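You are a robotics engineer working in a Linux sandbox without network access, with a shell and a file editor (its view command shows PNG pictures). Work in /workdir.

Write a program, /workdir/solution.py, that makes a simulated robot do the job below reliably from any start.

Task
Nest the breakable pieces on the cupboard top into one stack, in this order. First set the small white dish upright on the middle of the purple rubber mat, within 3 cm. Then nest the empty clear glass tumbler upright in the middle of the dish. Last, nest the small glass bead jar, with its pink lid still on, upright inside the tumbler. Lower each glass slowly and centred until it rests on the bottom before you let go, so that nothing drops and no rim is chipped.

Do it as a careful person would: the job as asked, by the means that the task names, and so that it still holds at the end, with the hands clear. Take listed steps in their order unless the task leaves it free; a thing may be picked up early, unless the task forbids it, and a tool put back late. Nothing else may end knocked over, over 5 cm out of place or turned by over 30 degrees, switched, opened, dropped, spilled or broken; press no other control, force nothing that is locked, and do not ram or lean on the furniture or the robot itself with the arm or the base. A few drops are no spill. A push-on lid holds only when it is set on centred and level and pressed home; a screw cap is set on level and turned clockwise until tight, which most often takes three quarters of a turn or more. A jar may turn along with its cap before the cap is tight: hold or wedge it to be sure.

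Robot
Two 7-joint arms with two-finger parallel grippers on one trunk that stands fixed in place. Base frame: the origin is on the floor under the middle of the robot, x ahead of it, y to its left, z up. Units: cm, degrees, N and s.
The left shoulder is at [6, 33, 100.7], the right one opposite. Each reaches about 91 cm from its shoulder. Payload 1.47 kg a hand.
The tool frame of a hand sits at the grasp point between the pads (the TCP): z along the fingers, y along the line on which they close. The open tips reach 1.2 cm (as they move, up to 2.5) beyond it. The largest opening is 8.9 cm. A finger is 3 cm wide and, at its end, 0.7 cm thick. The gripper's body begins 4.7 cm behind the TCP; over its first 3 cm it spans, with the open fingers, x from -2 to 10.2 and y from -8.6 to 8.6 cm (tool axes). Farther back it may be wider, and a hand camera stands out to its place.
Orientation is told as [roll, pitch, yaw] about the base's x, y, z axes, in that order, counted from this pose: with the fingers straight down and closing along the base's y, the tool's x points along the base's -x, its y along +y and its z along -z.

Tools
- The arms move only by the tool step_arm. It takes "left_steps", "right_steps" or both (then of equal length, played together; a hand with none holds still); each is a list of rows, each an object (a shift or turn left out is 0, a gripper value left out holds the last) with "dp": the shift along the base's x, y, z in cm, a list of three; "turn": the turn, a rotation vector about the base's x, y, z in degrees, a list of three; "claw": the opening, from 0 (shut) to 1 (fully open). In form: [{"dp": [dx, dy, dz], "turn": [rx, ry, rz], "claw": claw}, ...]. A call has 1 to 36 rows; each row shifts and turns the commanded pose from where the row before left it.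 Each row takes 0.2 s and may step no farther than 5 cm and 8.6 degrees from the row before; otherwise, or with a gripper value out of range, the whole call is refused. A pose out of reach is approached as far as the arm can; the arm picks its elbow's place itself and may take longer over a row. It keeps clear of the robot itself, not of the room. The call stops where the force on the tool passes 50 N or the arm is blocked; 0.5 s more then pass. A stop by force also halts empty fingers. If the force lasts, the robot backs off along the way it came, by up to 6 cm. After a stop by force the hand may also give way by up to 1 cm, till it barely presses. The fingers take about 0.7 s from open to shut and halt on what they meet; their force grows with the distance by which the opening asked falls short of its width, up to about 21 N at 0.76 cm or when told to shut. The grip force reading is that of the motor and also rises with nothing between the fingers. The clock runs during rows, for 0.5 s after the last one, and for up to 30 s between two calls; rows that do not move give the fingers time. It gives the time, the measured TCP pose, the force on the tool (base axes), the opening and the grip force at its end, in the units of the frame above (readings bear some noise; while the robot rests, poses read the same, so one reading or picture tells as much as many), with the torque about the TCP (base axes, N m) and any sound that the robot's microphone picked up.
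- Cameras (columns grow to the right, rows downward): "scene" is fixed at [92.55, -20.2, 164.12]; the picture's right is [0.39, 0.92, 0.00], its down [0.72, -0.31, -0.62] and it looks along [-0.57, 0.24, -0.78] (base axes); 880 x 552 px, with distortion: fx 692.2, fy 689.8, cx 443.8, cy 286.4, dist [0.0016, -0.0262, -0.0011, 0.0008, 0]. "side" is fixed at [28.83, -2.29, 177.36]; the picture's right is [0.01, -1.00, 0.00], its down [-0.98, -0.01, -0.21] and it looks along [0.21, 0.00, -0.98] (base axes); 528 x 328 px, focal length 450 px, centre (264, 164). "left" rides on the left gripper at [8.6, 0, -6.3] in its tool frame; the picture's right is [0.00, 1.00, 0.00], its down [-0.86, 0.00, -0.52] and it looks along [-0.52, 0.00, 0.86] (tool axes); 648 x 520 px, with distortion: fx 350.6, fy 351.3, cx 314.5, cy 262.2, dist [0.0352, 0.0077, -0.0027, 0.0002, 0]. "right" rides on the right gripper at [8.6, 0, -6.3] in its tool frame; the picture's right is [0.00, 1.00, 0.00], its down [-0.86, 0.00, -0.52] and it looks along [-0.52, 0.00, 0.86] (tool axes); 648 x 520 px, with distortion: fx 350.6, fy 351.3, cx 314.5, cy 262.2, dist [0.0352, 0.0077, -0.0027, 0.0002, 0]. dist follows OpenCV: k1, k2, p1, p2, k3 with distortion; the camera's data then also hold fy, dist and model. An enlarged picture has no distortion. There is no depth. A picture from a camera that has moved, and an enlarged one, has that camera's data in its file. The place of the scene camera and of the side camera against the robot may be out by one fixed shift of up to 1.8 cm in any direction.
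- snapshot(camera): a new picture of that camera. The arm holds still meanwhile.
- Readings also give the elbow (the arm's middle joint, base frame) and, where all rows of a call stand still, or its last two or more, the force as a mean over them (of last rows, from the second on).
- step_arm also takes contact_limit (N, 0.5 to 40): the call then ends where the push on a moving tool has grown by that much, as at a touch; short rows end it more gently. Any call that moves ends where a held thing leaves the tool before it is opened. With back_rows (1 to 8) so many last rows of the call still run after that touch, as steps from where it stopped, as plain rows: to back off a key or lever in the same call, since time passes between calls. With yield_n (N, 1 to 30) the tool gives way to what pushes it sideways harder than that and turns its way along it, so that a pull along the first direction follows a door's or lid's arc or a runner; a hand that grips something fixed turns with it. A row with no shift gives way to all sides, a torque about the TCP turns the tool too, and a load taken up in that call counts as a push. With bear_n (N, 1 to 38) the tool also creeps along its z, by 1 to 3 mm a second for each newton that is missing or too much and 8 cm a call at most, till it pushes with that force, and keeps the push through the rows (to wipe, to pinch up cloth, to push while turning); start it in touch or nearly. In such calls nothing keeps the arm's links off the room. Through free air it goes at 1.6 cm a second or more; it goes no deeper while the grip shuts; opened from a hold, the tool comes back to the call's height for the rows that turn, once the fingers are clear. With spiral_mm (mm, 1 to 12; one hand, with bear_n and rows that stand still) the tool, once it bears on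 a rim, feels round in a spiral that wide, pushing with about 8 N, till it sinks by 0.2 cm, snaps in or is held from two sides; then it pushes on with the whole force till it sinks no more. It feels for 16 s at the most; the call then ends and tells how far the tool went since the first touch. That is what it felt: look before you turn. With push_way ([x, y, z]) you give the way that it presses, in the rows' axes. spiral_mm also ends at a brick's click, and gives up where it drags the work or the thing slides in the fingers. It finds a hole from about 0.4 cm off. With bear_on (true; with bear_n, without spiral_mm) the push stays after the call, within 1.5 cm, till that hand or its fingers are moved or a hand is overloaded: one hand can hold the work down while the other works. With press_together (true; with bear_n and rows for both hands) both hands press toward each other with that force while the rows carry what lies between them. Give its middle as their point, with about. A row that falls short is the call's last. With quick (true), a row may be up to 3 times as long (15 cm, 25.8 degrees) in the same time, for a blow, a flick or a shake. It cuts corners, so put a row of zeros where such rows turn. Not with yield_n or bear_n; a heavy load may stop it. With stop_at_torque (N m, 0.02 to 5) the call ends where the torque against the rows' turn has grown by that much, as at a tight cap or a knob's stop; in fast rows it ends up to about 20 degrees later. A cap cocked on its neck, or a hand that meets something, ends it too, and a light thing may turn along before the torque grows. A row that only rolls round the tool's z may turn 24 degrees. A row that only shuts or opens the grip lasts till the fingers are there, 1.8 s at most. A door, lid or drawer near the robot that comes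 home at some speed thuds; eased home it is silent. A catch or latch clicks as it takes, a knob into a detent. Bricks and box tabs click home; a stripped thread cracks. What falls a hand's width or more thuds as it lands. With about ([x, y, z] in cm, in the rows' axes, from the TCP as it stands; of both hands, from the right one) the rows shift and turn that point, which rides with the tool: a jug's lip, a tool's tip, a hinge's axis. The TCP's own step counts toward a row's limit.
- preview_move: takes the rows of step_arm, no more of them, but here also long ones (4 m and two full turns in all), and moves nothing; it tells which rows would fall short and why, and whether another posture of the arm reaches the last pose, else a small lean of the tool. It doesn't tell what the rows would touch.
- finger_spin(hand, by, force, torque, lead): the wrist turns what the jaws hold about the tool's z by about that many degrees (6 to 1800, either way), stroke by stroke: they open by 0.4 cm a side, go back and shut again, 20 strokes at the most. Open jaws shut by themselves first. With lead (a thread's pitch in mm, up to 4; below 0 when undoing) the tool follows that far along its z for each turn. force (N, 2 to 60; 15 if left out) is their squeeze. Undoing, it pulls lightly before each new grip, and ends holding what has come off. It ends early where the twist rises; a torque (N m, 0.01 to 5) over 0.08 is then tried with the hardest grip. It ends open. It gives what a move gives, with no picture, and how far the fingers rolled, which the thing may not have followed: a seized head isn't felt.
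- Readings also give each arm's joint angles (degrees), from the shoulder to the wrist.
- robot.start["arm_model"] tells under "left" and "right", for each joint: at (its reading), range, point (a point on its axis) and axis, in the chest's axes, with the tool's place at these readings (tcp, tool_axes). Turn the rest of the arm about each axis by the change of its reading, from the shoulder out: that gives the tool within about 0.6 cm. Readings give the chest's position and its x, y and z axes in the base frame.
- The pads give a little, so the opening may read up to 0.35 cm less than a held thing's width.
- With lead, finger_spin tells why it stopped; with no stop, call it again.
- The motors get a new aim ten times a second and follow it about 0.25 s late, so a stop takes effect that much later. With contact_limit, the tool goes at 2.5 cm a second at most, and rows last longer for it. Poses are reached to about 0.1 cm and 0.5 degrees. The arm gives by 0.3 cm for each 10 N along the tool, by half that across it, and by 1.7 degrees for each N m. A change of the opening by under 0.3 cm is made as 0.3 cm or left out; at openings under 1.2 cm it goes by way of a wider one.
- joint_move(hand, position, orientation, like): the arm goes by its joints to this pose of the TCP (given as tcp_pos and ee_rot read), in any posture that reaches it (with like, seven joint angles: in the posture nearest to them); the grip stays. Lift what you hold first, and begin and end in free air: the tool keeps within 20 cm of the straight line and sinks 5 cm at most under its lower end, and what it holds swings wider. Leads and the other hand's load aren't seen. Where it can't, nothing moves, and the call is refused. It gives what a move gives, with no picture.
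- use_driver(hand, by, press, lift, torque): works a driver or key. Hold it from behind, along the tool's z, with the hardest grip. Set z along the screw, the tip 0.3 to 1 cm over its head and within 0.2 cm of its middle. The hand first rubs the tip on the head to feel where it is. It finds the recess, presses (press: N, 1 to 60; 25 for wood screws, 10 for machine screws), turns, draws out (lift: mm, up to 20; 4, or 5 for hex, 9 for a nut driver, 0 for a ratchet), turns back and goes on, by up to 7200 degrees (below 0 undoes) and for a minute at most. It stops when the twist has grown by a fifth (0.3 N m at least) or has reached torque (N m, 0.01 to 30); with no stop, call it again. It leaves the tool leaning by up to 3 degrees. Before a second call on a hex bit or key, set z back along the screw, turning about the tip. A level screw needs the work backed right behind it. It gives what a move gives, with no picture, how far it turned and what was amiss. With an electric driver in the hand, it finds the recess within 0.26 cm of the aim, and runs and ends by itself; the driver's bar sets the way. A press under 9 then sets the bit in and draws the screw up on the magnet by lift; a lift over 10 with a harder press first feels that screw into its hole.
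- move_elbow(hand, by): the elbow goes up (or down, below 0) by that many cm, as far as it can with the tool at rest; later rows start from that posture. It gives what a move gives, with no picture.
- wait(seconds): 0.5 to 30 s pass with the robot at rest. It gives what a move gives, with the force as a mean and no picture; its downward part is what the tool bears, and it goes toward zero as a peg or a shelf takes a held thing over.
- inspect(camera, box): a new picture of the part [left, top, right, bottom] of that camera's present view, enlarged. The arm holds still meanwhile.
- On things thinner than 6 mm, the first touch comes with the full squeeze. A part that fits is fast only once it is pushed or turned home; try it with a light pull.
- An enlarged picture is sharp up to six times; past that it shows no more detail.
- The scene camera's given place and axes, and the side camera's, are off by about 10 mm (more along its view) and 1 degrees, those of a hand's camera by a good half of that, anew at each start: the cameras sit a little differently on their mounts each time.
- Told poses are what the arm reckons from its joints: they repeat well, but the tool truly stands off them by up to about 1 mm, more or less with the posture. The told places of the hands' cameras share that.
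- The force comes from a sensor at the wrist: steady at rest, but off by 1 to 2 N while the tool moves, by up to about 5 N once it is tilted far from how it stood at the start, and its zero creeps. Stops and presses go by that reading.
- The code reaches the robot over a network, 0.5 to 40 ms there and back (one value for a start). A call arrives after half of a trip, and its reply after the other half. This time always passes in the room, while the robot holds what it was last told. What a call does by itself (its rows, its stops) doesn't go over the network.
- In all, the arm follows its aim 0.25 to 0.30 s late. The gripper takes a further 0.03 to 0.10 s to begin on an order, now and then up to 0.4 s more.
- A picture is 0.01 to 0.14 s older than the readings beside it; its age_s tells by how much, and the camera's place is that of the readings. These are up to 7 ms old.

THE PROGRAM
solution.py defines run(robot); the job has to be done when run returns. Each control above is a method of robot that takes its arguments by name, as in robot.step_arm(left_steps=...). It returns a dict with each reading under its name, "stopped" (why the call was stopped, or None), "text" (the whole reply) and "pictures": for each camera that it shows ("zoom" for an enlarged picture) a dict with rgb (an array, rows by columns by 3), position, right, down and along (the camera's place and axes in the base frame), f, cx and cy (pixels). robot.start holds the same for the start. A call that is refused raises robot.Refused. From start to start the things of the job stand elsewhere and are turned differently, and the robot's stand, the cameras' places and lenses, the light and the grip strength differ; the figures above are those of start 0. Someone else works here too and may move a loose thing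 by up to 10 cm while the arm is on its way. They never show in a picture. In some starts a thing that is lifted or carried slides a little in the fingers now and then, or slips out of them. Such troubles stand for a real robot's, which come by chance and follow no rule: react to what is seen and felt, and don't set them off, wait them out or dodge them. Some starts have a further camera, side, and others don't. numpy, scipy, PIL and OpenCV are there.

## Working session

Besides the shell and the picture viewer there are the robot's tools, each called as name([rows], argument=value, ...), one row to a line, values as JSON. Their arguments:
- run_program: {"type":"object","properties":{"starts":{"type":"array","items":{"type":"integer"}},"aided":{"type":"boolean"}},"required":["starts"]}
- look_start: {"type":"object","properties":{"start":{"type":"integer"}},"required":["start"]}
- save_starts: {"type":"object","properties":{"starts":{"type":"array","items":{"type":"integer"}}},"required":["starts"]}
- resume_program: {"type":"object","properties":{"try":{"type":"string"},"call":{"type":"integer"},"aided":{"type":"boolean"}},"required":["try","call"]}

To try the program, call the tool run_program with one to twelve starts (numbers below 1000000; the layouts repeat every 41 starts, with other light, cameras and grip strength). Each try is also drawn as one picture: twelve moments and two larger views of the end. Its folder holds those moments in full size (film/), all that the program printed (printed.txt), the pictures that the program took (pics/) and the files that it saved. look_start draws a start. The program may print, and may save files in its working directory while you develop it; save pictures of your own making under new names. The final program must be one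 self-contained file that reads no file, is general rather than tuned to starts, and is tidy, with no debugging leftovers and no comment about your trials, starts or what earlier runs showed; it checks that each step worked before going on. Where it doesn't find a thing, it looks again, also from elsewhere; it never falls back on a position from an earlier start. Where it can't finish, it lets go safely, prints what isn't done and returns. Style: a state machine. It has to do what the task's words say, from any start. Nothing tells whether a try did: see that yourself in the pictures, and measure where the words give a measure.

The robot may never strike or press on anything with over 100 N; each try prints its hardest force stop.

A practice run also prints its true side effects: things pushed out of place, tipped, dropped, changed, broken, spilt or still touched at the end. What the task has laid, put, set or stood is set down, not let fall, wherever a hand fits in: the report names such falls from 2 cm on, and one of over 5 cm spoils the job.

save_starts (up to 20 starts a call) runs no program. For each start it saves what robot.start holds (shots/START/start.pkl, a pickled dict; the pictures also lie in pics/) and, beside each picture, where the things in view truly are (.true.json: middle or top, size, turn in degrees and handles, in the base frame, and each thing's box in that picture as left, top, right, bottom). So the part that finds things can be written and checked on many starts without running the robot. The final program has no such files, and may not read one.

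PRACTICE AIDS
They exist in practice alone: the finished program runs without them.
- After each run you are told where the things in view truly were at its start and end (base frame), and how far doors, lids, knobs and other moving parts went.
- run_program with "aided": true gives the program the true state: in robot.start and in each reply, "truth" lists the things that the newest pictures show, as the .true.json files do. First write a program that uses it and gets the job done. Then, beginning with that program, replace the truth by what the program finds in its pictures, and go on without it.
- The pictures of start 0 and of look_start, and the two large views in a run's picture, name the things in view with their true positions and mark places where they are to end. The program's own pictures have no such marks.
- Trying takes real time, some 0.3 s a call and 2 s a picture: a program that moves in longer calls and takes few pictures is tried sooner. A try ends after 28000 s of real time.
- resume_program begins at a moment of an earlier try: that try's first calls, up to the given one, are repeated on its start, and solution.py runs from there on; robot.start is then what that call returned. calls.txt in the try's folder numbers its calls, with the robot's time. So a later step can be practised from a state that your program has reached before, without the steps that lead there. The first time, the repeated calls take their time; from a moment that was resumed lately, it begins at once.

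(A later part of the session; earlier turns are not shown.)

```bash
cd /workdir; ls; ls dev dev/src; wc -l dev/src/*; cat dev/build.sh; cat dev/debug.py
```

```text
dev
pics
runs
shots
solution.py
start0
dev:
base.py
build.sh
collect.py
common.py
debug.py
e1.py
e2.py
e3.py
grid.py
kin.py
lib.py
list.py
m.png
m1.png
m2.png
mont.py
probe.py
probe1.py
reach.py
src
t_arm.py
t_bundle.py
t_cal.py
t_close.py
t_corner.py
t_find.py
t_find2.py
t_in2.py
t_inhand.py
t_kin.py
t_near.py
t_noise.py
t_plan.py
t_prof.py
t_ring2.py
t_show.py
t_slide.py
t_small.py
t_sup.py
t_wall.py
t_wall2.py
vis0.py

dev/src:
a_head.py
b_view.py
c_ring.py
d_arm.py
e_hand.py
f_grasp.py
g_job.py
  153 dev/src/a_head.py
  233 dev/src/b_view.py
  143 dev/src/c_ring.py
  134 dev/src/d_arm.py
  313 dev/src/e_hand.py
   66 dev/src/f_grasp.py
  366 dev/src/g_job.py
 1408 total
#!/bin/bash
cd /workdir; cat dev/src/[a-z]_*.py > solution.py; [ "$1" = debug ] && cat dev/debug.py >> solution.py; python -m py_compile solution.py; rm -rf __pycache__; wc -l solution.py


# ======================= practice logging (not part of the final program)
import pickle as _pk, time as _tm
np.set_printoptions(precision=2, suppress=True, linewidth=200)
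_MAXCALLS = 480; _LOG = []; _SHOTS = []; _T = {}; _J = []
def _log(*a):
    _LOG.append(f"{_J[0].hands[0].readings['clock']:6.1f} " + " ".join(str(x) for x in a)); open('log.txt', 'w').write("\n".join(_LOG) + "\n")
_N = {'small white dish': DISH, 'tumbler': TUMBLER, 'bead jar': JAR}
def _truth(reply):
    for t in reply.get('truth') or []:
        old = _T.get(t['name']); _T[t['name']] = t
def _tt(kind):
    t = next((v for k, v in _T.items() if _N.get(k) is kind), None)
    if t is None: return None
    return np.array(t['centre']) + UP * (kind.height - t['size'][2] / 2), t['tilt'], t['foot_top_z'][0]
class _Robot:
    def __init__(s, r): s.r = r; s.start = r.start; s.Refused = r.Refused; s.n = 0; s.last = None
    def __getattr__(s, name):
        def f(**k):
            s.n += 1
            if s.n > _MAXCALLS: raise RuntimeError('too many calls')
            rep = getattr(s.r, name)(**k); _truth(rep)
            if name == 'snapshot':
                h = next((h for h in _J[0].hands if h.side == k['camera']), None)
                if h: _SHOTS.append(dict(n=s.n, state=_J[1], pic=rep['pictures'][h.side], truth=rep.get('truth'), pose=h.pose, opening=h.opening, side=h.side, mount=h.mount, load=h.load and (h.load.kind.name, h.load.top.copy(), h.load.axis.copy())))
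            if rep.get('stopped') or 'sound' in rep.get('text', '') or 'heard' in rep.get('text', ''):
                _log('   #%d' % s.n, name, 'STOP', rep.get('stopped'), [l for l in rep['text'].split('\n') if ':' not in l or 'sound' in l or 'hear' in l])
            h = _J[0].hand
            if h and h.load and rep.get(h.side + '_tcp_pos') and any(_N.get(t['name']) is h.load.kind for t in rep.get('truth') or []):
                t = next(v for k, v in _T.items() if _N.get(k) is h.load.kind)
                ax = Rotation.from_euler("xyz", rep[h.side + "_ee_rot"], degrees=True).as_matrix() @ TOOL_DOWN
                c = (np.array(t['centre']) - rep[h.side + '_tcp_pos']) @ ax
                if s.last is None or s.last[0] is not h.load.kind or np.linalg.norm(c - s.last[1]) > 0.25:
                    _log('   #%d TRUE in hand' % s.n, c, 'change', c * 0 if s.last is None or s.last[0] is not h.load.kind else c - s.last[1], 'down', -ax[2], 'tilt', t['tilt'], 'w', rep[h.side + '_width'], 'F', rep[h.side + '_force'], rep[h.side + '_ft_torque'])
                    s.last = (h.load.kind, c)
            if name == 'wait' and _J[1] in ('lower',):
                h = _J[0].hand; _log('      F', np.array(rep[h.side + '_force']), 'z', rep[h.side + '_tcp_pos'][2], 'left %.2f' % (rep[h.side + '_tcp_pos'][2] - _J[0].setting_pose()[0][2]), 'w', rep[h.side + '_width'], _tt(_J[0].kind))
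            return rep
        return f
def _wrap(cls, name, after):
    old = getattr(cls, name)
    def new(self, *a, **k):
        r = old(self, *a, **k); after(self, r, *a, **k); return r
    setattr(cls, name, new)
def _obs(room, seen, hand, view):
    _log('   #%d seen' % _J[2].n, *[f"{k.name} {room.things[k].top if _tt(k) is None else room.things[k].top - _tt(k)[0]} d{np.linalg.norm(view.position - room.things[k].top):.0f} |" for k in PIECES + (BOTTLE,) if k in seen])
_wrap(Room, 'observe', _obs)
def _ld(hand, r, *a):
    th = hand.load.moved(*hand.pose); t = _tt(th.kind)
    _log('   #%d load' % _J[2].n, r, 'top', th.top if t is None else th.top - t[0], 'tilt %.1f' % th.tilt, 'true tilt,foot', t and t[1:], 'foot %.2f' % th.foot[2], 'w', hand.opening)
_wrap(Hand, 'take', _ld); _wrap(Hand, 'regard_load', _ld)
def _fl(hand, r, view, guess, reach, spread):
    ref = hand.looks if reach != 0.4 else guess
    if reach != 0.7 or guess is hand.looks or r.sure:
        th = r.thing.within(*hand.pose); _log('      fit', reach, th.top - ref.top, np.degrees(th.axis - ref.axis), '%.2f/%.2f' % (r.support, r.in_sight))
_wrap(Hand, 'fit_load', _fl)
def _state(name):
    old = getattr(Job, name)
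    def new(self):
        _J[1] = name; h = self.hand
        _log(f'#{_J[2].n}', name, self.kind and self.kind.name, *([h.side, h.pose[0], 'az %.0f lean %.0f' % (bearing(h.pose[1][:, 2]), np.degrees(np.arccos(np.clip(-h.pose[1][2, 2], -1, 1)))), np.degrees(h.joints).round()] if h else []))
        try: return old(self)
        except Exception as e:
            _log('   !!', repr(e)); raise
    new.__name__ = name
    setattr(Job, name, new)
for _n in 'orient calibrate survey choose approach look_again grip carry centre seek_base lower release verify recover give_up'.split(): _state(_n)
def run(robot):
    r = _Robot(robot); job = Job(r); _J[:] = [job, None, r]; _truth(robot.start); t0 = _tm.time()
    try: job.run()
    finally:
        _log('end; real %.0f s' % (_tm.time() - t0), 'wall', job.room.wall, [h.mount for h in job.hands])
        _pk.dump([s for s in _SHOTS if s['state'] != 'calibrate'], open('shots.pkl', 'wb'))

_rl = Hand.regard_load
def _rl2(self, view):
    if self.load.kind is TUMBLER:
        self.check_hold(); return False
    return _rl(self, view)
Hand.regard_load = _rl2
```

```bash
cd /workdir/dev/src; cat a_head.py b_view.py c_ring.py
```

```text
"""Nest a dish, a tumbler and a bead jar into one stack on the purple mat.

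A state machine (class Job) drives the work.  The hand cameras are first
calibrated on the mat.  Each piece is then found by its round rim, taken with a
grasp that is planned for reach and clearance, checked in the fingers, centred
over what lies below it and lowered until its weight has left the hand.
Lengths are in cm, angles in degrees unless a name says otherwise.
"""
from copy import copy
from dataclasses import dataclass
from functools import cached_property
from itertools import product

import cv2
import numpy as np
from scipy import ndimage
from scipy.optimize import least_squares
from scipy.spatial.transform import Rotation

UP = np.array([0.0, 0.0, 1.0])
TOOL_DOWN = np.diag([-1.0, 1.0, -1.0])

CUPBOARD_HEIGHT = 82.0
CUPBOARD_DEPTH = 50.0
MAT_HALF = np.array([11.3, 7.6])
MAT_HEIGHT = CUPBOARD_HEIGHT + 0.15


@dataclass(frozen=True)
class Kind:
    """Shape of a round, upright thing."""
    name: str
    radius: float        # at its widest
    height: float
    circles: tuple       # (radius, depth under the top) of the circles that outline its top part
    floor: float = 0.0   # how far above its foot the next piece rests in it
    weight: float = 0.0  # N
    grip: float = 0.0    # opening of the fingers that hold it
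    gape: float = 0.0    # opening of the fingers that go round it

    @property
    def ring(self):
        return self.circles[0][0]


DISH = Kind("dish", 5.55, 3.55, ((5.5, 0.0),), floor=1.1, weight=1.5, grip=0.66, gape=3.0)
TUMBLER = Kind("tumbler", 4.0, 9.25, ((3.89, 0.0),), floor=1.2, weight=2.9, grip=7.88, gape=8.89)
JAR = Kind("jar", 3.0, 9.65, ((2.44, 0.0), (2.5, 1.8)), weight=1.3, grip=5.03, gape=7.0)
BOTTLE = Kind("bottle", 3.6, 21.8, ((1.5, 0.0), (1.5, 1.5)))
PIECES = (DISH, TUMBLER, JAR)
BELOW = {TUMBLER: DISH, JAR: TUMBLER}


# ---------------------------------------------------------------- geometry

def unit(vector):
    return vector / np.linalg.norm(vector, axis=-1, keepdims=True)


def turn(rotation_vector):
    """Rotation matrices from rotation vectors in radians."""
    return Rotation.from_rotvec(rotation_vector).as_matrix()


def turn_between(first, second):
    """Rotation vectors in radians that take the first axes to the second."""
    return Rotation.from_matrix(second @ np.swapaxes(first, -1, -2)).as_rotvec()


def heading(angle):
    """Level unit vectors at the given angles from the base's x."""
    angle = np.radians(angle)
    return np.stack([np.cos(angle), np.sin(angle), np.zeros_like(angle)], axis=-1)


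def bearing(vector):
    return np.degrees(np.arctan2(vector[..., 1], vector[..., 0]))


def tool_axes(azimuth, lean, roll=0.0):
    """Fingers that lean from straight down toward an azimuth; at roll 0 the camera rides on top."""
    angles = np.stack(np.broadcast_arrays(azimuth, np.negative(lean), np.add(roll, 180.0)), axis=-1)
    return Rotation.from_euler("ZYZ", angles, degrees=True).as_matrix() @ TOOL_DOWN


def spins(step):
    """Turns about the vertical, all round."""
    return turn(np.radians(np.arange(0.0, 360.0, step))[:, None] * UP)


def righted(axes, load):
    """The tool axes nearest to these with which a load stands upright."""
    return Rotation.align_vectors(UP, axes @ load.axis)[0].as_matrix() @ axes


def combinations(*values):
    """One array for each list of values, together running through all combinations."""
    return np.array(list(product(*values)), dtype=float).T


def ring_spokes(axis, count):
    """Evenly spaced unit vectors at right angles to an axis that does not run along y."""
    first = unit(np.cross(axis, [0.0, 1.0, 0.0]))
    angles = np.linspace(0.0, 2 * np.pi, count, endpoint=False)[:, None]
    return np.cos(angles) * first + np.sin(angles) * np.cross(axis, first)


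@dataclass
class Thing:
    """A round thing, placed by the middle of its top and its upward axis."""
    kind: Kind
    top: np.ndarray
    axis: np.ndarray

    @property
    def foot(self):
        return self.top - self.kind.height * self.axis

    @property
    def tilt(self):
        return np.degrees(np.arccos(np.clip(self.axis[2], -1.0, 1.0)))

    @property
    def rim(self):
        return self.top + self.kind.ring * ring_spokes(self.axis, 16)

    def apart(self, place):
        """The level distance from the middle of its top to a place."""
        return np.linalg.norm(self.top[:2] - place[:2])

    def moved(self, position, axes):
        """The thing, given in a frame, as seen from where that frame has this pose."""
        return Thing(self.kind, position + axes @ self.top, axes @ self.axis)

    def displaced(self, motion):
        """The thing after a turn (the last three values) about its frame's origin and a shift (the first three)."""
        return self.moved(motion[:3], turn(np.radians(motion[3:6])))

    def within(self, position, axes):
        """The thing in the frame that has this pose."""
        return Thing(self.kind, (self.top - position) @ axes, self.axis @ axes)


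def standing(kind, place, height):
    """An upright thing whose foot is at this place and height."""
    return Thing(kind, np.array([place[0], place[1], height + kind.height]), UP)


def nested(kind, base):
    """A thing that stands in the middle of another."""
    return standing(kind, base.top, base.foot[2] + base.kind.floor)


# ---------------------------------------------------------------- pictures

class View:
    """A picture with its camera; mount corrects the camera's told turn and place."""

    def __init__(self, picture, mount=np.zeros(6)):
        self.picture = picture
        told = Rotation.from_matrix(np.array([picture[k] for k in ("right", "down", "along")]).T).as_matrix()
        self.axes = told @ turn(mount[:3])
        self.position = np.asarray(picture["position"], float) + told @ mount[3:]
        self.focal = np.array([picture["f"], picture.get("fy", picture["f"])], float)
        self.centre = np.array([picture["cx"], picture["cy"]], float) - 0.5
        self.dist = np.asarray(picture.get("dist", np.zeros(5)), float)
        self.size = np.array(picture["rgb"].shape[1::-1])

    def within(self, position, axes):
        """The view in the frame that has this pose."""
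        view = copy(self)
        view.position, view.axes = (self.position - position) @ axes, axes.T @ self.axes
        return view

    def project(self, points):
        """Pixels of points; points that are out of sight land far outside the picture."""
        local = (points - self.position) @ self.axes
        depth = np.maximum(local[..., 2], 1e-3)
        x, y = local[..., 0] / depth, local[..., 1] / depth
        k1, k2, p1, p2, k3 = self.dist
        r2 = np.minimum(x * x + y * y, 2.0)
        gain = 1 + r2 * (k1 + r2 * (k2 + r2 * k3))
        bent = np.stack([x * gain + 2 * p1 * x * y + p2 * (r2 + 2 * x * x),
                         y * gain + 2 * p2 * x * y + p1 * (r2 + 2 * y * y)], axis=-1)
        return np.where(r2[..., None] < 2.0, bent * self.focal + self.centre, -1e3)

    def inside(self, pixels, border=3):
        return np.all((pixels >= border) & (pixels < self.size - 1 - border), axis=-1)

    def local_rays(self, pixels):
        """Rays through pixels, in the camera's own axes."""
        bent = ((pixels - self.centre) / self.focal).reshape(-1, 1, 2)
        flat = cv2.undistortPoints(bent, np.eye(3), self.dist).reshape(-1, 2)
        return np.column_stack([flat, np.ones(len(flat))])

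    def on_level(self, local_rays, height):
        """Where rays meet a level plane."""
        rays = local_rays @ self.axes.T
        return self.position + rays * ((height - self.position[2]) / np.minimum(rays[:, 2:], -1e-3))

    def sample(self, image, points):
        """Values of an image at a 2-D array of points, and which of them are in the picture."""
        pixels = self.project(points).astype(np.float32)
        return cv2.remap(image, pixels, None, cv2.INTER_LINEAR, borderMode=cv2.BORDER_REPLICATE), self.inside(pixels)

    def pixel_size(self, point):
        return np.linalg.norm(point - self.position) / self.focal[0]

    @cached_property
    def logs(self):
        """Logarithms of the colour channels, counted from the picture's white."""
        logs = np.log(cv2.GaussianBlur(self.picture["rgb"].astype(np.float32), (0, 0), 0.7) + 8.0)
        coarse = logs[::4, ::4].reshape(-1, 3)
        level = coarse.mean(axis=1)
        bright = coarse[(level >= np.percentile(level, 60)) & (np.ptp(coarse, axis=1) < 0.35)]
        return logs - np.median(bright if len(bright) else coarse, axis=0)

    @cached_property
    def shade(self):
        return self.logs.mean(axis=2)

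    @cached_property
    def tints(self):
        """Red and blue against green."""
        logs = cv2.GaussianBlur(self.logs, (0, 0), 0.8)
        return logs[..., 0] - logs[..., 1], logs[..., 2] - logs[..., 1]

    @cached_property
    def purple(self):
        red, blue = self.tints
        return (red > 0.14) & (blue > 0.3) & (blue > red + 0.03) & (self.shade > -2.0)

    @cached_property
    def pink(self):
        """From 0 to 1, how well each pixel matches the jar's lid."""
        red, blue = self.tints
        hue = np.clip((red - blue - 0.04) / 0.08, 0, 1) * np.clip((blue + 0.06) / 0.06, 0, 1)
        return (np.clip((red - 0.08) / 0.16, 0, 1) * hue * (red < 0.8) * (self.shade > -1.9)).astype(np.float32)

    @cached_property
    def yellow(self):
        """From 0 to 1, how well each pixel matches the bottle's cap."""
        red, blue = self.tints
        return (np.clip((-blue - 0.3) / 0.4, 0, 1) * (red > 0.0) * (red < 0.45)).astype(np.float32)


def level_grid(centre, half, cell, height):
    """Points of a level square, indexed by x and y."""
    steps = np.arange(-half, half + cell / 2, cell)
    return np.stack(np.broadcast_arrays(centre[0] + steps[:, None], centre[1] + steps[None, :], height), axis=-1)


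# ---------------------------------------------------------------- the mat and the cameras' mounts

def mat_outline(view):
    """Rays, in the camera's axes, to the mat's edge where it lies against the bright cupboard."""
    mask = cv2.morphologyEx(view.purple.astype(np.uint8), cv2.MORPH_OPEN, np.ones((5, 5), np.uint8))
    contours = cv2.findContours(mask, cv2.RETR_EXTERNAL, cv2.CHAIN_APPROX_NONE)[0]
    contour = max(contours, key=cv2.contourArea, default=None)
    if contour is None or cv2.contourArea(contour) * view.pixel_size(view.position * [1, 1, 0] + MAT_HEIGHT * UP) ** 2 < 25:
        return np.zeros((0, 3))
    pixels = contour[:, 0].astype(float)
    along = unit(np.roll(pixels, -4, axis=0) - np.roll(pixels, 4, axis=0) + 1e-6)
    outward = np.column_stack([-along[:, 1], along[:, 0]])
    steps = np.arange(-5.0, 5.1, 0.5)
    probes = (pixels[:, None] + steps[None, :, None] * outward[:, None]).astype(np.float32)
    green = cv2.remap(np.exp(view.logs[..., 1]), probes, None, cv2.INTER_LINEAR)
    low, high = green[:, :3].mean(axis=1), green[:, -3:].mean(axis=1)
    share = np.clip((green - low[:, None]) / np.maximum(high - low, 1e-3)[:, None], -0.3, 1.3)
    crossing = np.argmax(share > 0.5, axis=1).clip(1)
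    before, after = share[np.arange(len(share)), crossing - 1], share[np.arange(len(share)), crossing]
    offset = steps[crossing] - 0.5 * (after - 0.5) / np.maximum(after - before, 1e-3)
    good = (high > 1.6 * low) & (np.abs(offset) < 3) & view.inside(pixels, 7)
    edge = (pixels + offset[:, None] * outward)[good]
    return view.local_rays(edge[::max(1, len(edge) // 150)]) if len(edge) >= 40 else np.zeros((0, 3))


def mat_distance(points, mat):
    """Signed distance of points from the edge of the mat, which is [x, y, turn]."""
    axes = heading(np.array([mat[2], mat[2] + 90.0]))[:, :2]
    return np.max(np.abs((points[..., :2] - mat[:2]) @ axes.T) - MAT_HALF, axis=-1)


def mat_points(mat):
    """Points of a coarse grid that spans the mat with a margin."""
    shares = combinations((-1.15, 0.0, 1.15), (-1.15, 0.0, 1.15)).T
    return np.append(mat[:2], MAT_HEIGHT) + shares * MAT_HALF @ heading(np.array([mat[2], mat[2] + 90.0]))


def find_mat(view):
    """The mat as [x, y, turn], or None unless enough of its outline shows to fix its middle."""
    rays = mat_outline(view)
    if not len(rays):
        return None
    points = view.on_level(rays, MAT_HEIGHT)[:, :2]
    (x, y), _, angle = cv2.minAreaRect(points.astype(np.float32))
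    fits = [least_squares(lambda mat: mat_distance(points, mat), [x, y, angle + quarter], loss="cauchy", f_scale=0.3)
            for quarter in (0.0, 90.0)]
    mat = min(fits, key=lambda fit: fit.cost).x
    near = points[np.abs(mat_distance(points, mat)) < 0.7] - mat[:2]
    sides = near @ heading(np.array([mat[2], mat[2] + 90.0]))[:, :2].T
    seen = [np.sum(sign * sides[:, k] > MAT_HALF[k] - 0.7) >= 10 for k in (0, 1) for sign in (-1, 1)]
    return mat if sum(seen) >= 3 and len(near) > 0.6 * len(points) else None


def fit_mount(pictures, mat):
    """The mount that makes one hand camera's pictures agree on the mat, and their worst misfit."""
    outlines = [(picture, mat_outline(View(picture))) for picture in pictures]
    outlines = [(picture, rays) for picture, rays in outlines if len(rays)]
    spread = np.array([0.012] * 3 + [0.7] * 3)

    def misfits(values):
        return [mat_distance(View(picture, values[:6]).on_level(rays, MAT_HEIGHT), values[6:]) for picture, rays in outlines]

    values = np.concatenate([np.zeros(6), mat])
    for scale in (1.0, 0.25, 0.08):
        values = least_squares(lambda v: np.concatenate(misfits(v) + [0.3 * scale * v[:6] / spread]), values,
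                               x_scale=np.append(spread, [1, 1, 3]), loss="cauchy", f_scale=scale).x
    return values[:6], values[6:], max(np.median(np.abs(misfit)) for misfit in misfits(values))


# ---------------------------------------------------------------- the cupboard and the wall

EDGE_CELL = 0.3


def level_edges(view, centre):
    """Places and normal directions of the edges in a picture, laid onto the cupboard top."""
    grid = level_grid(centre, 75.0, EDGE_CELL, CUPBOARD_HEIGHT)
    shade, seen = view.sample(view.shade, grid)
    usable = ndimage.binary_erosion(seen & ~view.sample(view.purple.astype(np.uint8), grid)[0].astype(bool), iterations=3)
    lit = ndimage.maximum_filter(shade, 7) > -0.6
    slopes = [ndimage.gaussian_filter(shade, 1.0, order=order) for order in ((0, 1), (1, 0))]
    edges = cv2.Canny(*[np.clip(2000 * slope, -3e4, 3e4).astype(np.int16) for slope in slopes], 8, 20, L2gradient=True)
    keep = (edges > 0) & usable & lit
    return grid[keep], np.degrees(np.arctan2(slopes[0][keep], slopes[1][keep]))


def line_lengths(edges, angle, offsets, width):
    """How long a stretch of edge lies along each line with this normal and these offsets."""
    points, normals = edges
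    points = points[np.abs((normals - angle + 90) % 180 - 90) < 12]
    along = np.round(points @ heading(angle + 90.0) / 1.5).astype(int)
    across = np.round((points @ heading(angle) - offsets[0]) / (offsets[1] - offsets[0])).astype(int)
    keep = (across >= 0) & (across < len(offsets))
    hits = np.zeros((len(offsets), 301), bool)
    hits[across[keep], along[keep].clip(-150, 150) + 150] = True
    return 1.5 * ndimage.maximum_filter1d(hits, width, axis=0).sum(axis=1)


def find_wall(views, mat, shoulders):
    """The wall behind the cupboard as (direction of its normal, offset), by the cupboard's outline."""
    edges = [level_edges(view, mat) for view in views]
    offsets = np.arange(-60.0, 60.1, 0.5)
    depth = round(CUPBOARD_DEPTH / 0.5)
    middle = np.append(mat[:2], 0.0)
    lengths = {}
    for angle in range(180):
        each = [line_lengths((points - middle, normals), float(angle), offsets, 2) for points, normals in edges]
        lengths[angle] = sum(ndimage.maximum_filter1d(np.clip(length - 12.0, 0, 35), 9) for length in each)
        lengths[angle + 180] = lengths[angle][::-1]
    best = (0.0, None)
    for angle, length in lengths.items():
        normal = heading(float(angle))
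        nearest = max(np.max((shoulders - middle) @ normal) + 10.0, 5.0)
        allowed = (offsets[depth:] > nearest) & (offsets[depth:] < CUPBOARD_DEPTH - 3.0)
        score = allowed * np.sqrt(length[depth:] * length[:-depth]) + allowed * 0.3 * lengths[(angle + 90) % 360].max()
        score = ndimage.uniform_filter1d(score, 5)
        if score.max() > best[0]:
            best = (score.max(), (float(angle), offsets[depth:][score.argmax()] + middle @ normal))
    return best[1]


def refine_wall(views, mat, wall):
    """The wall, set onto the dark seam that runs between it and the cupboard top."""
    points, normals = (np.concatenate(parts) for parts in zip(*[level_edges(view, mat) for view in views]))
    points = points[np.abs((normals - wall[0]) % 360 - 180) < 20]
    middle, normal = np.append(mat[:2], 0.0), heading(wall[0])
    pivot = middle + (wall[1] - middle @ normal) * normal
    turns, shifts = combinations(np.arange(-3.0, 3.1, 0.25), np.arange(-3.5, 3.0, 0.1))
    directions = heading(wall[0] + turns)
    offsets = directions @ pivot + shifts
    votes = np.sum(np.abs(points @ directions.T - offsets) < 0.25, axis=0)
    return (wall[0] + turns[votes.argmax()], offsets[votes.argmax()] + 0.25) if votes.max() > 80 else wall


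# ---------------------------------------------------------------- round things

SEARCH_CELL = 0.2
SPOKES = 96
ON_LEVEL = np.array([3.0, 3.0, 1e-3, 1e-3, 1e-3, 1e-3])   # how a standing thing may shift and turn


def ring_hints(view, kind, centre, half):
    """The likeliest places, within a level square, for the top of a thing of this kind that stands on the cupboard."""
    grid = level_grid(centre, half + kind.ring, SEARCH_CELL, CUPBOARD_HEIGHT + kind.height)
    offsets = level_grid((0, 0), kind.ring + 1.0, SEARCH_CELL, 0.0)
    radius, angle = np.linalg.norm(offsets, axis=-1), np.radians(bearing(offsets))
    shade, seen = view.sample(view.shade, grid)
    if kind in (JAR, BOTTLE):
        disc, rim = radius < kind.ring, (radius > kind.ring + 0.3) & (radius < kind.ring + 1.0)
        colour = view.sample(view.pink if kind is JAR else view.yellow, grid)[0]
        score = cv2.filter2D(colour * seen, -1, disc / disc.sum() - 0.7 * rim / rim.sum())
    else:
        if kind is DISH:
            x, y = (ndimage.gaussian_filter(shade, 0.8, order=order) for order in ((1, 0), (0, 1)))
            wave = -(x + 1j * y) / np.sqrt(x * x + y * y + 0.006 ** 2)
        else:
            xx, xy, yy = (ndimage.gaussian_filter(shade, 1.0, order=order) for order in ((2, 0), (1, 1), (0, 2)))
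            wave, angle = xx - yy + 2j * xy, 2 * angle
            wave = wave * (xx + yy > 0) * np.abs(wave) / (np.abs(wave) ** 2 + 0.025 ** 2)
        wave *= ndimage.binary_erosion(seen, iterations=2) & (ndimage.maximum_filter(shade, 5) > -1.2)
        band = np.exp(-0.5 * ((radius - kind.ring - 0.05) / 0.12) ** 2)
        score = sum(cv2.filter2D(part.astype(np.float32), -1, band * weight / band.sum())
                    for part, weight in ((wave.real, np.cos(angle)), (wave.imag, np.sin(angle))))
    peaks = np.argwhere((score == ndimage.maximum_filter(score, 11)) & (score > 0.12))
    return [grid[i, j] for i, j in sorted(peaks, key=lambda peak: -score[tuple(peak)])[:5]]


def hidden(eye, points, centres, radii):
    """Which points (..., P, 3) lie behind one of the spheres (..., K, 3) as seen from an eye (..., 3)."""
    sight = points - eye[..., None, :]
    length = np.linalg.norm(sight, axis=-1, keepdims=True)
    spheres = centres - eye[..., None, :]
    ahead = (sight / length) @ np.swapaxes(spheres, -1, -2)
    along = np.clip(ahead, 0, length)
    return np.any(np.sum(spheres ** 2, axis=-1)[..., None, :] - 2 * along * ahead + along ** 2 < radii ** 2, axis=-1)


def outline(eye, thing):
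    """Spokes round a thing, and for each the radius and the depth of the circle that an eye sees outermost."""
    spokes = ring_spokes(thing.axis, SPOKES)
    circles = np.array(thing.kind.circles)
    above, toward = (eye - thing.top) @ thing.axis, spokes @ (eye - thing.top)
    shrink = above / (above + circles[:, 1])
    radius, depth = circles[np.argmax(toward[:, None] * (1 - shrink) + shrink * circles[:, 0], axis=1)].T
    return spokes, radius, depth


def edge_response(view, kind, points, blur):
    """How much each point, of rows that run outward across an outline, looks like it; 1 is just enough."""
    def slope(rows):
        return ndimage.gaussian_filter1d(rows, blur, axis=1, order=1) * blur

    shade = view.sample(view.shade, points)[0]
    if kind is DISH:
        return -slope(np.exp(3 * (shade - max(np.percentile(shade, 80), -0.7)))) / 0.012
    if kind is TUMBLER:
        shade = ndimage.gaussian_filter1d(shade, 0.7 * blur, axis=1)
        flank = round(3 * blur)
        return (np.minimum(np.roll(shade, flank, axis=1), np.roll(shade, -flank, axis=1)) - shade) / 0.08
    fading = -slope(view.sample(view.pink if kind is JAR else view.yellow, points)[0])
    return (fading + np.abs(slope(shade)) * np.clip(fading / 0.03, 0, 1)) / 0.05


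def trace_outline(view, thing, reach, spheres, known=0.0):
    """For each spoke, how far outside its circle the outline shows (NaN where it does not), and whether it could.

    The outline is sought within reach of a known trace.
    """
    spokes, radius, depth = outline(view.position, thing)
    expected = thing.top + (radius + np.nan_to_num(known))[:, None] * spokes - depth[:, None] * thing.axis
    step = 0.5 * view.pixel_size(thing.top)
    blur = max(0.09 / step if thing.kind is TUMBLER else 0.0, 1.6)
    padding = round(3 * blur) + 2
    offsets = step * np.arange(-int(reach / step) - padding, int(reach / step) + padding + 1)
    points = expected[:, None] + offsets[:, None] * spokes[:, None]
    response = edge_response(view, thing.kind, points, blur)
    peak = response[:, padding:-padding].argmax(axis=1) + padding
    before, at, after = (response[np.arange(SPOKES), peak + shift] for shift in (-1, 0, 1))
    found = offsets[peak] + step * np.clip(0.5 * (before - after) / np.minimum(before - 2 * at + after, -1e-9), -1, 1)
    in_sight = view.inside(view.project(points)).all(axis=1) & ~hidden(view.position, expected, *spheres) & np.isfinite(known)
    return np.where(in_sight & (at > 1.0) & (at >= before) & (at >= after), known + found, np.nan), in_sight


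def forgiving_loss(count):
    """A loss that forgives outliers among the first residuals and keeps the others square."""
    def loss(squares):
        return np.where(np.arange(len(squares)) < count, [np.log1p(squares), 1 / (1 + squares), -1 / (1 + squares) ** 2],
                        [squares, np.ones_like(squares), np.zeros_like(squares)])
    return loss


@dataclass
class Sighting:
    thing: Thing
    support: float    # the share of the outline that bears the fit out
    in_sight: float   # the share of the outline that could

    @property
    def sure(self):
        return self.support >= max(0.3, 0.42 * self.in_sight)


def fit_outline(view, guess, spheres, reach=0.8, spread=ON_LEVEL, known=0.0):
    """Fit a thing to its outline in a picture; spread is how far it may be displaced from the guess.

    A last fitted value lets a rounded rim look a little wider or narrower than it is.
    """
    pixel, spread = view.pixel_size(guess.top), np.append(spread, 0.03)

    def misfit(values, rays, radius, depth):
        thing = guess.displaced(values)
        centres = thing.top - depth[:, None] * thing.axis - view.position
        return np.linalg.norm(rays * (centres @ thing.axis / (rays @ thing.axis))[:, None] - centres, axis=1) - radius - values[6]

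    values = np.zeros(7)
    for width in (reach, 0.6 * reach, 0.3, 0.25):
        thing = guess.displaced(values)
        trace, in_sight = trace_outline(view, thing, max(width, 2.0 * pixel), spheres, known)
        spokes, radius, depth = outline(view.position, thing)
        rays = thing.top + (radius + trace)[:, None] * spokes - depth[:, None] * thing.axis - view.position
        marks = [each[np.isfinite(trace)] for each in (rays, radius + known, depth)]
        if len(marks[0]) < 12:
            return Sighting(guess, 0.0, in_sight.mean())
        scale = max(0.25 * width, 0.5 * pixel)
        values = least_squares(lambda v: np.append(misfit(v, *marks), scale * v / spread), values,
                               x_scale=spread, loss=forgiving_loss(len(marks[0])), f_scale=scale).x
    support = np.sum(np.abs(misfit(values, *marks)) < max(0.1, 0.9 * pixel)) / SPOKES
    return Sighting(guess.displaced(values), support, in_sight.mean())


def search(view, kind, centre, half, spheres):
    """The best sighting of a thing of this kind that stands within a square on the cupboard, or None."""
    sightings = [fit_outline(view, Thing(kind, top, UP), spheres) for top in ring_hints(view, kind, centre, half)]
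    best = max(sightings, key=lambda sighting: sighting.support, default=None)
    return best if best and best.support >= 0.55 else None
```

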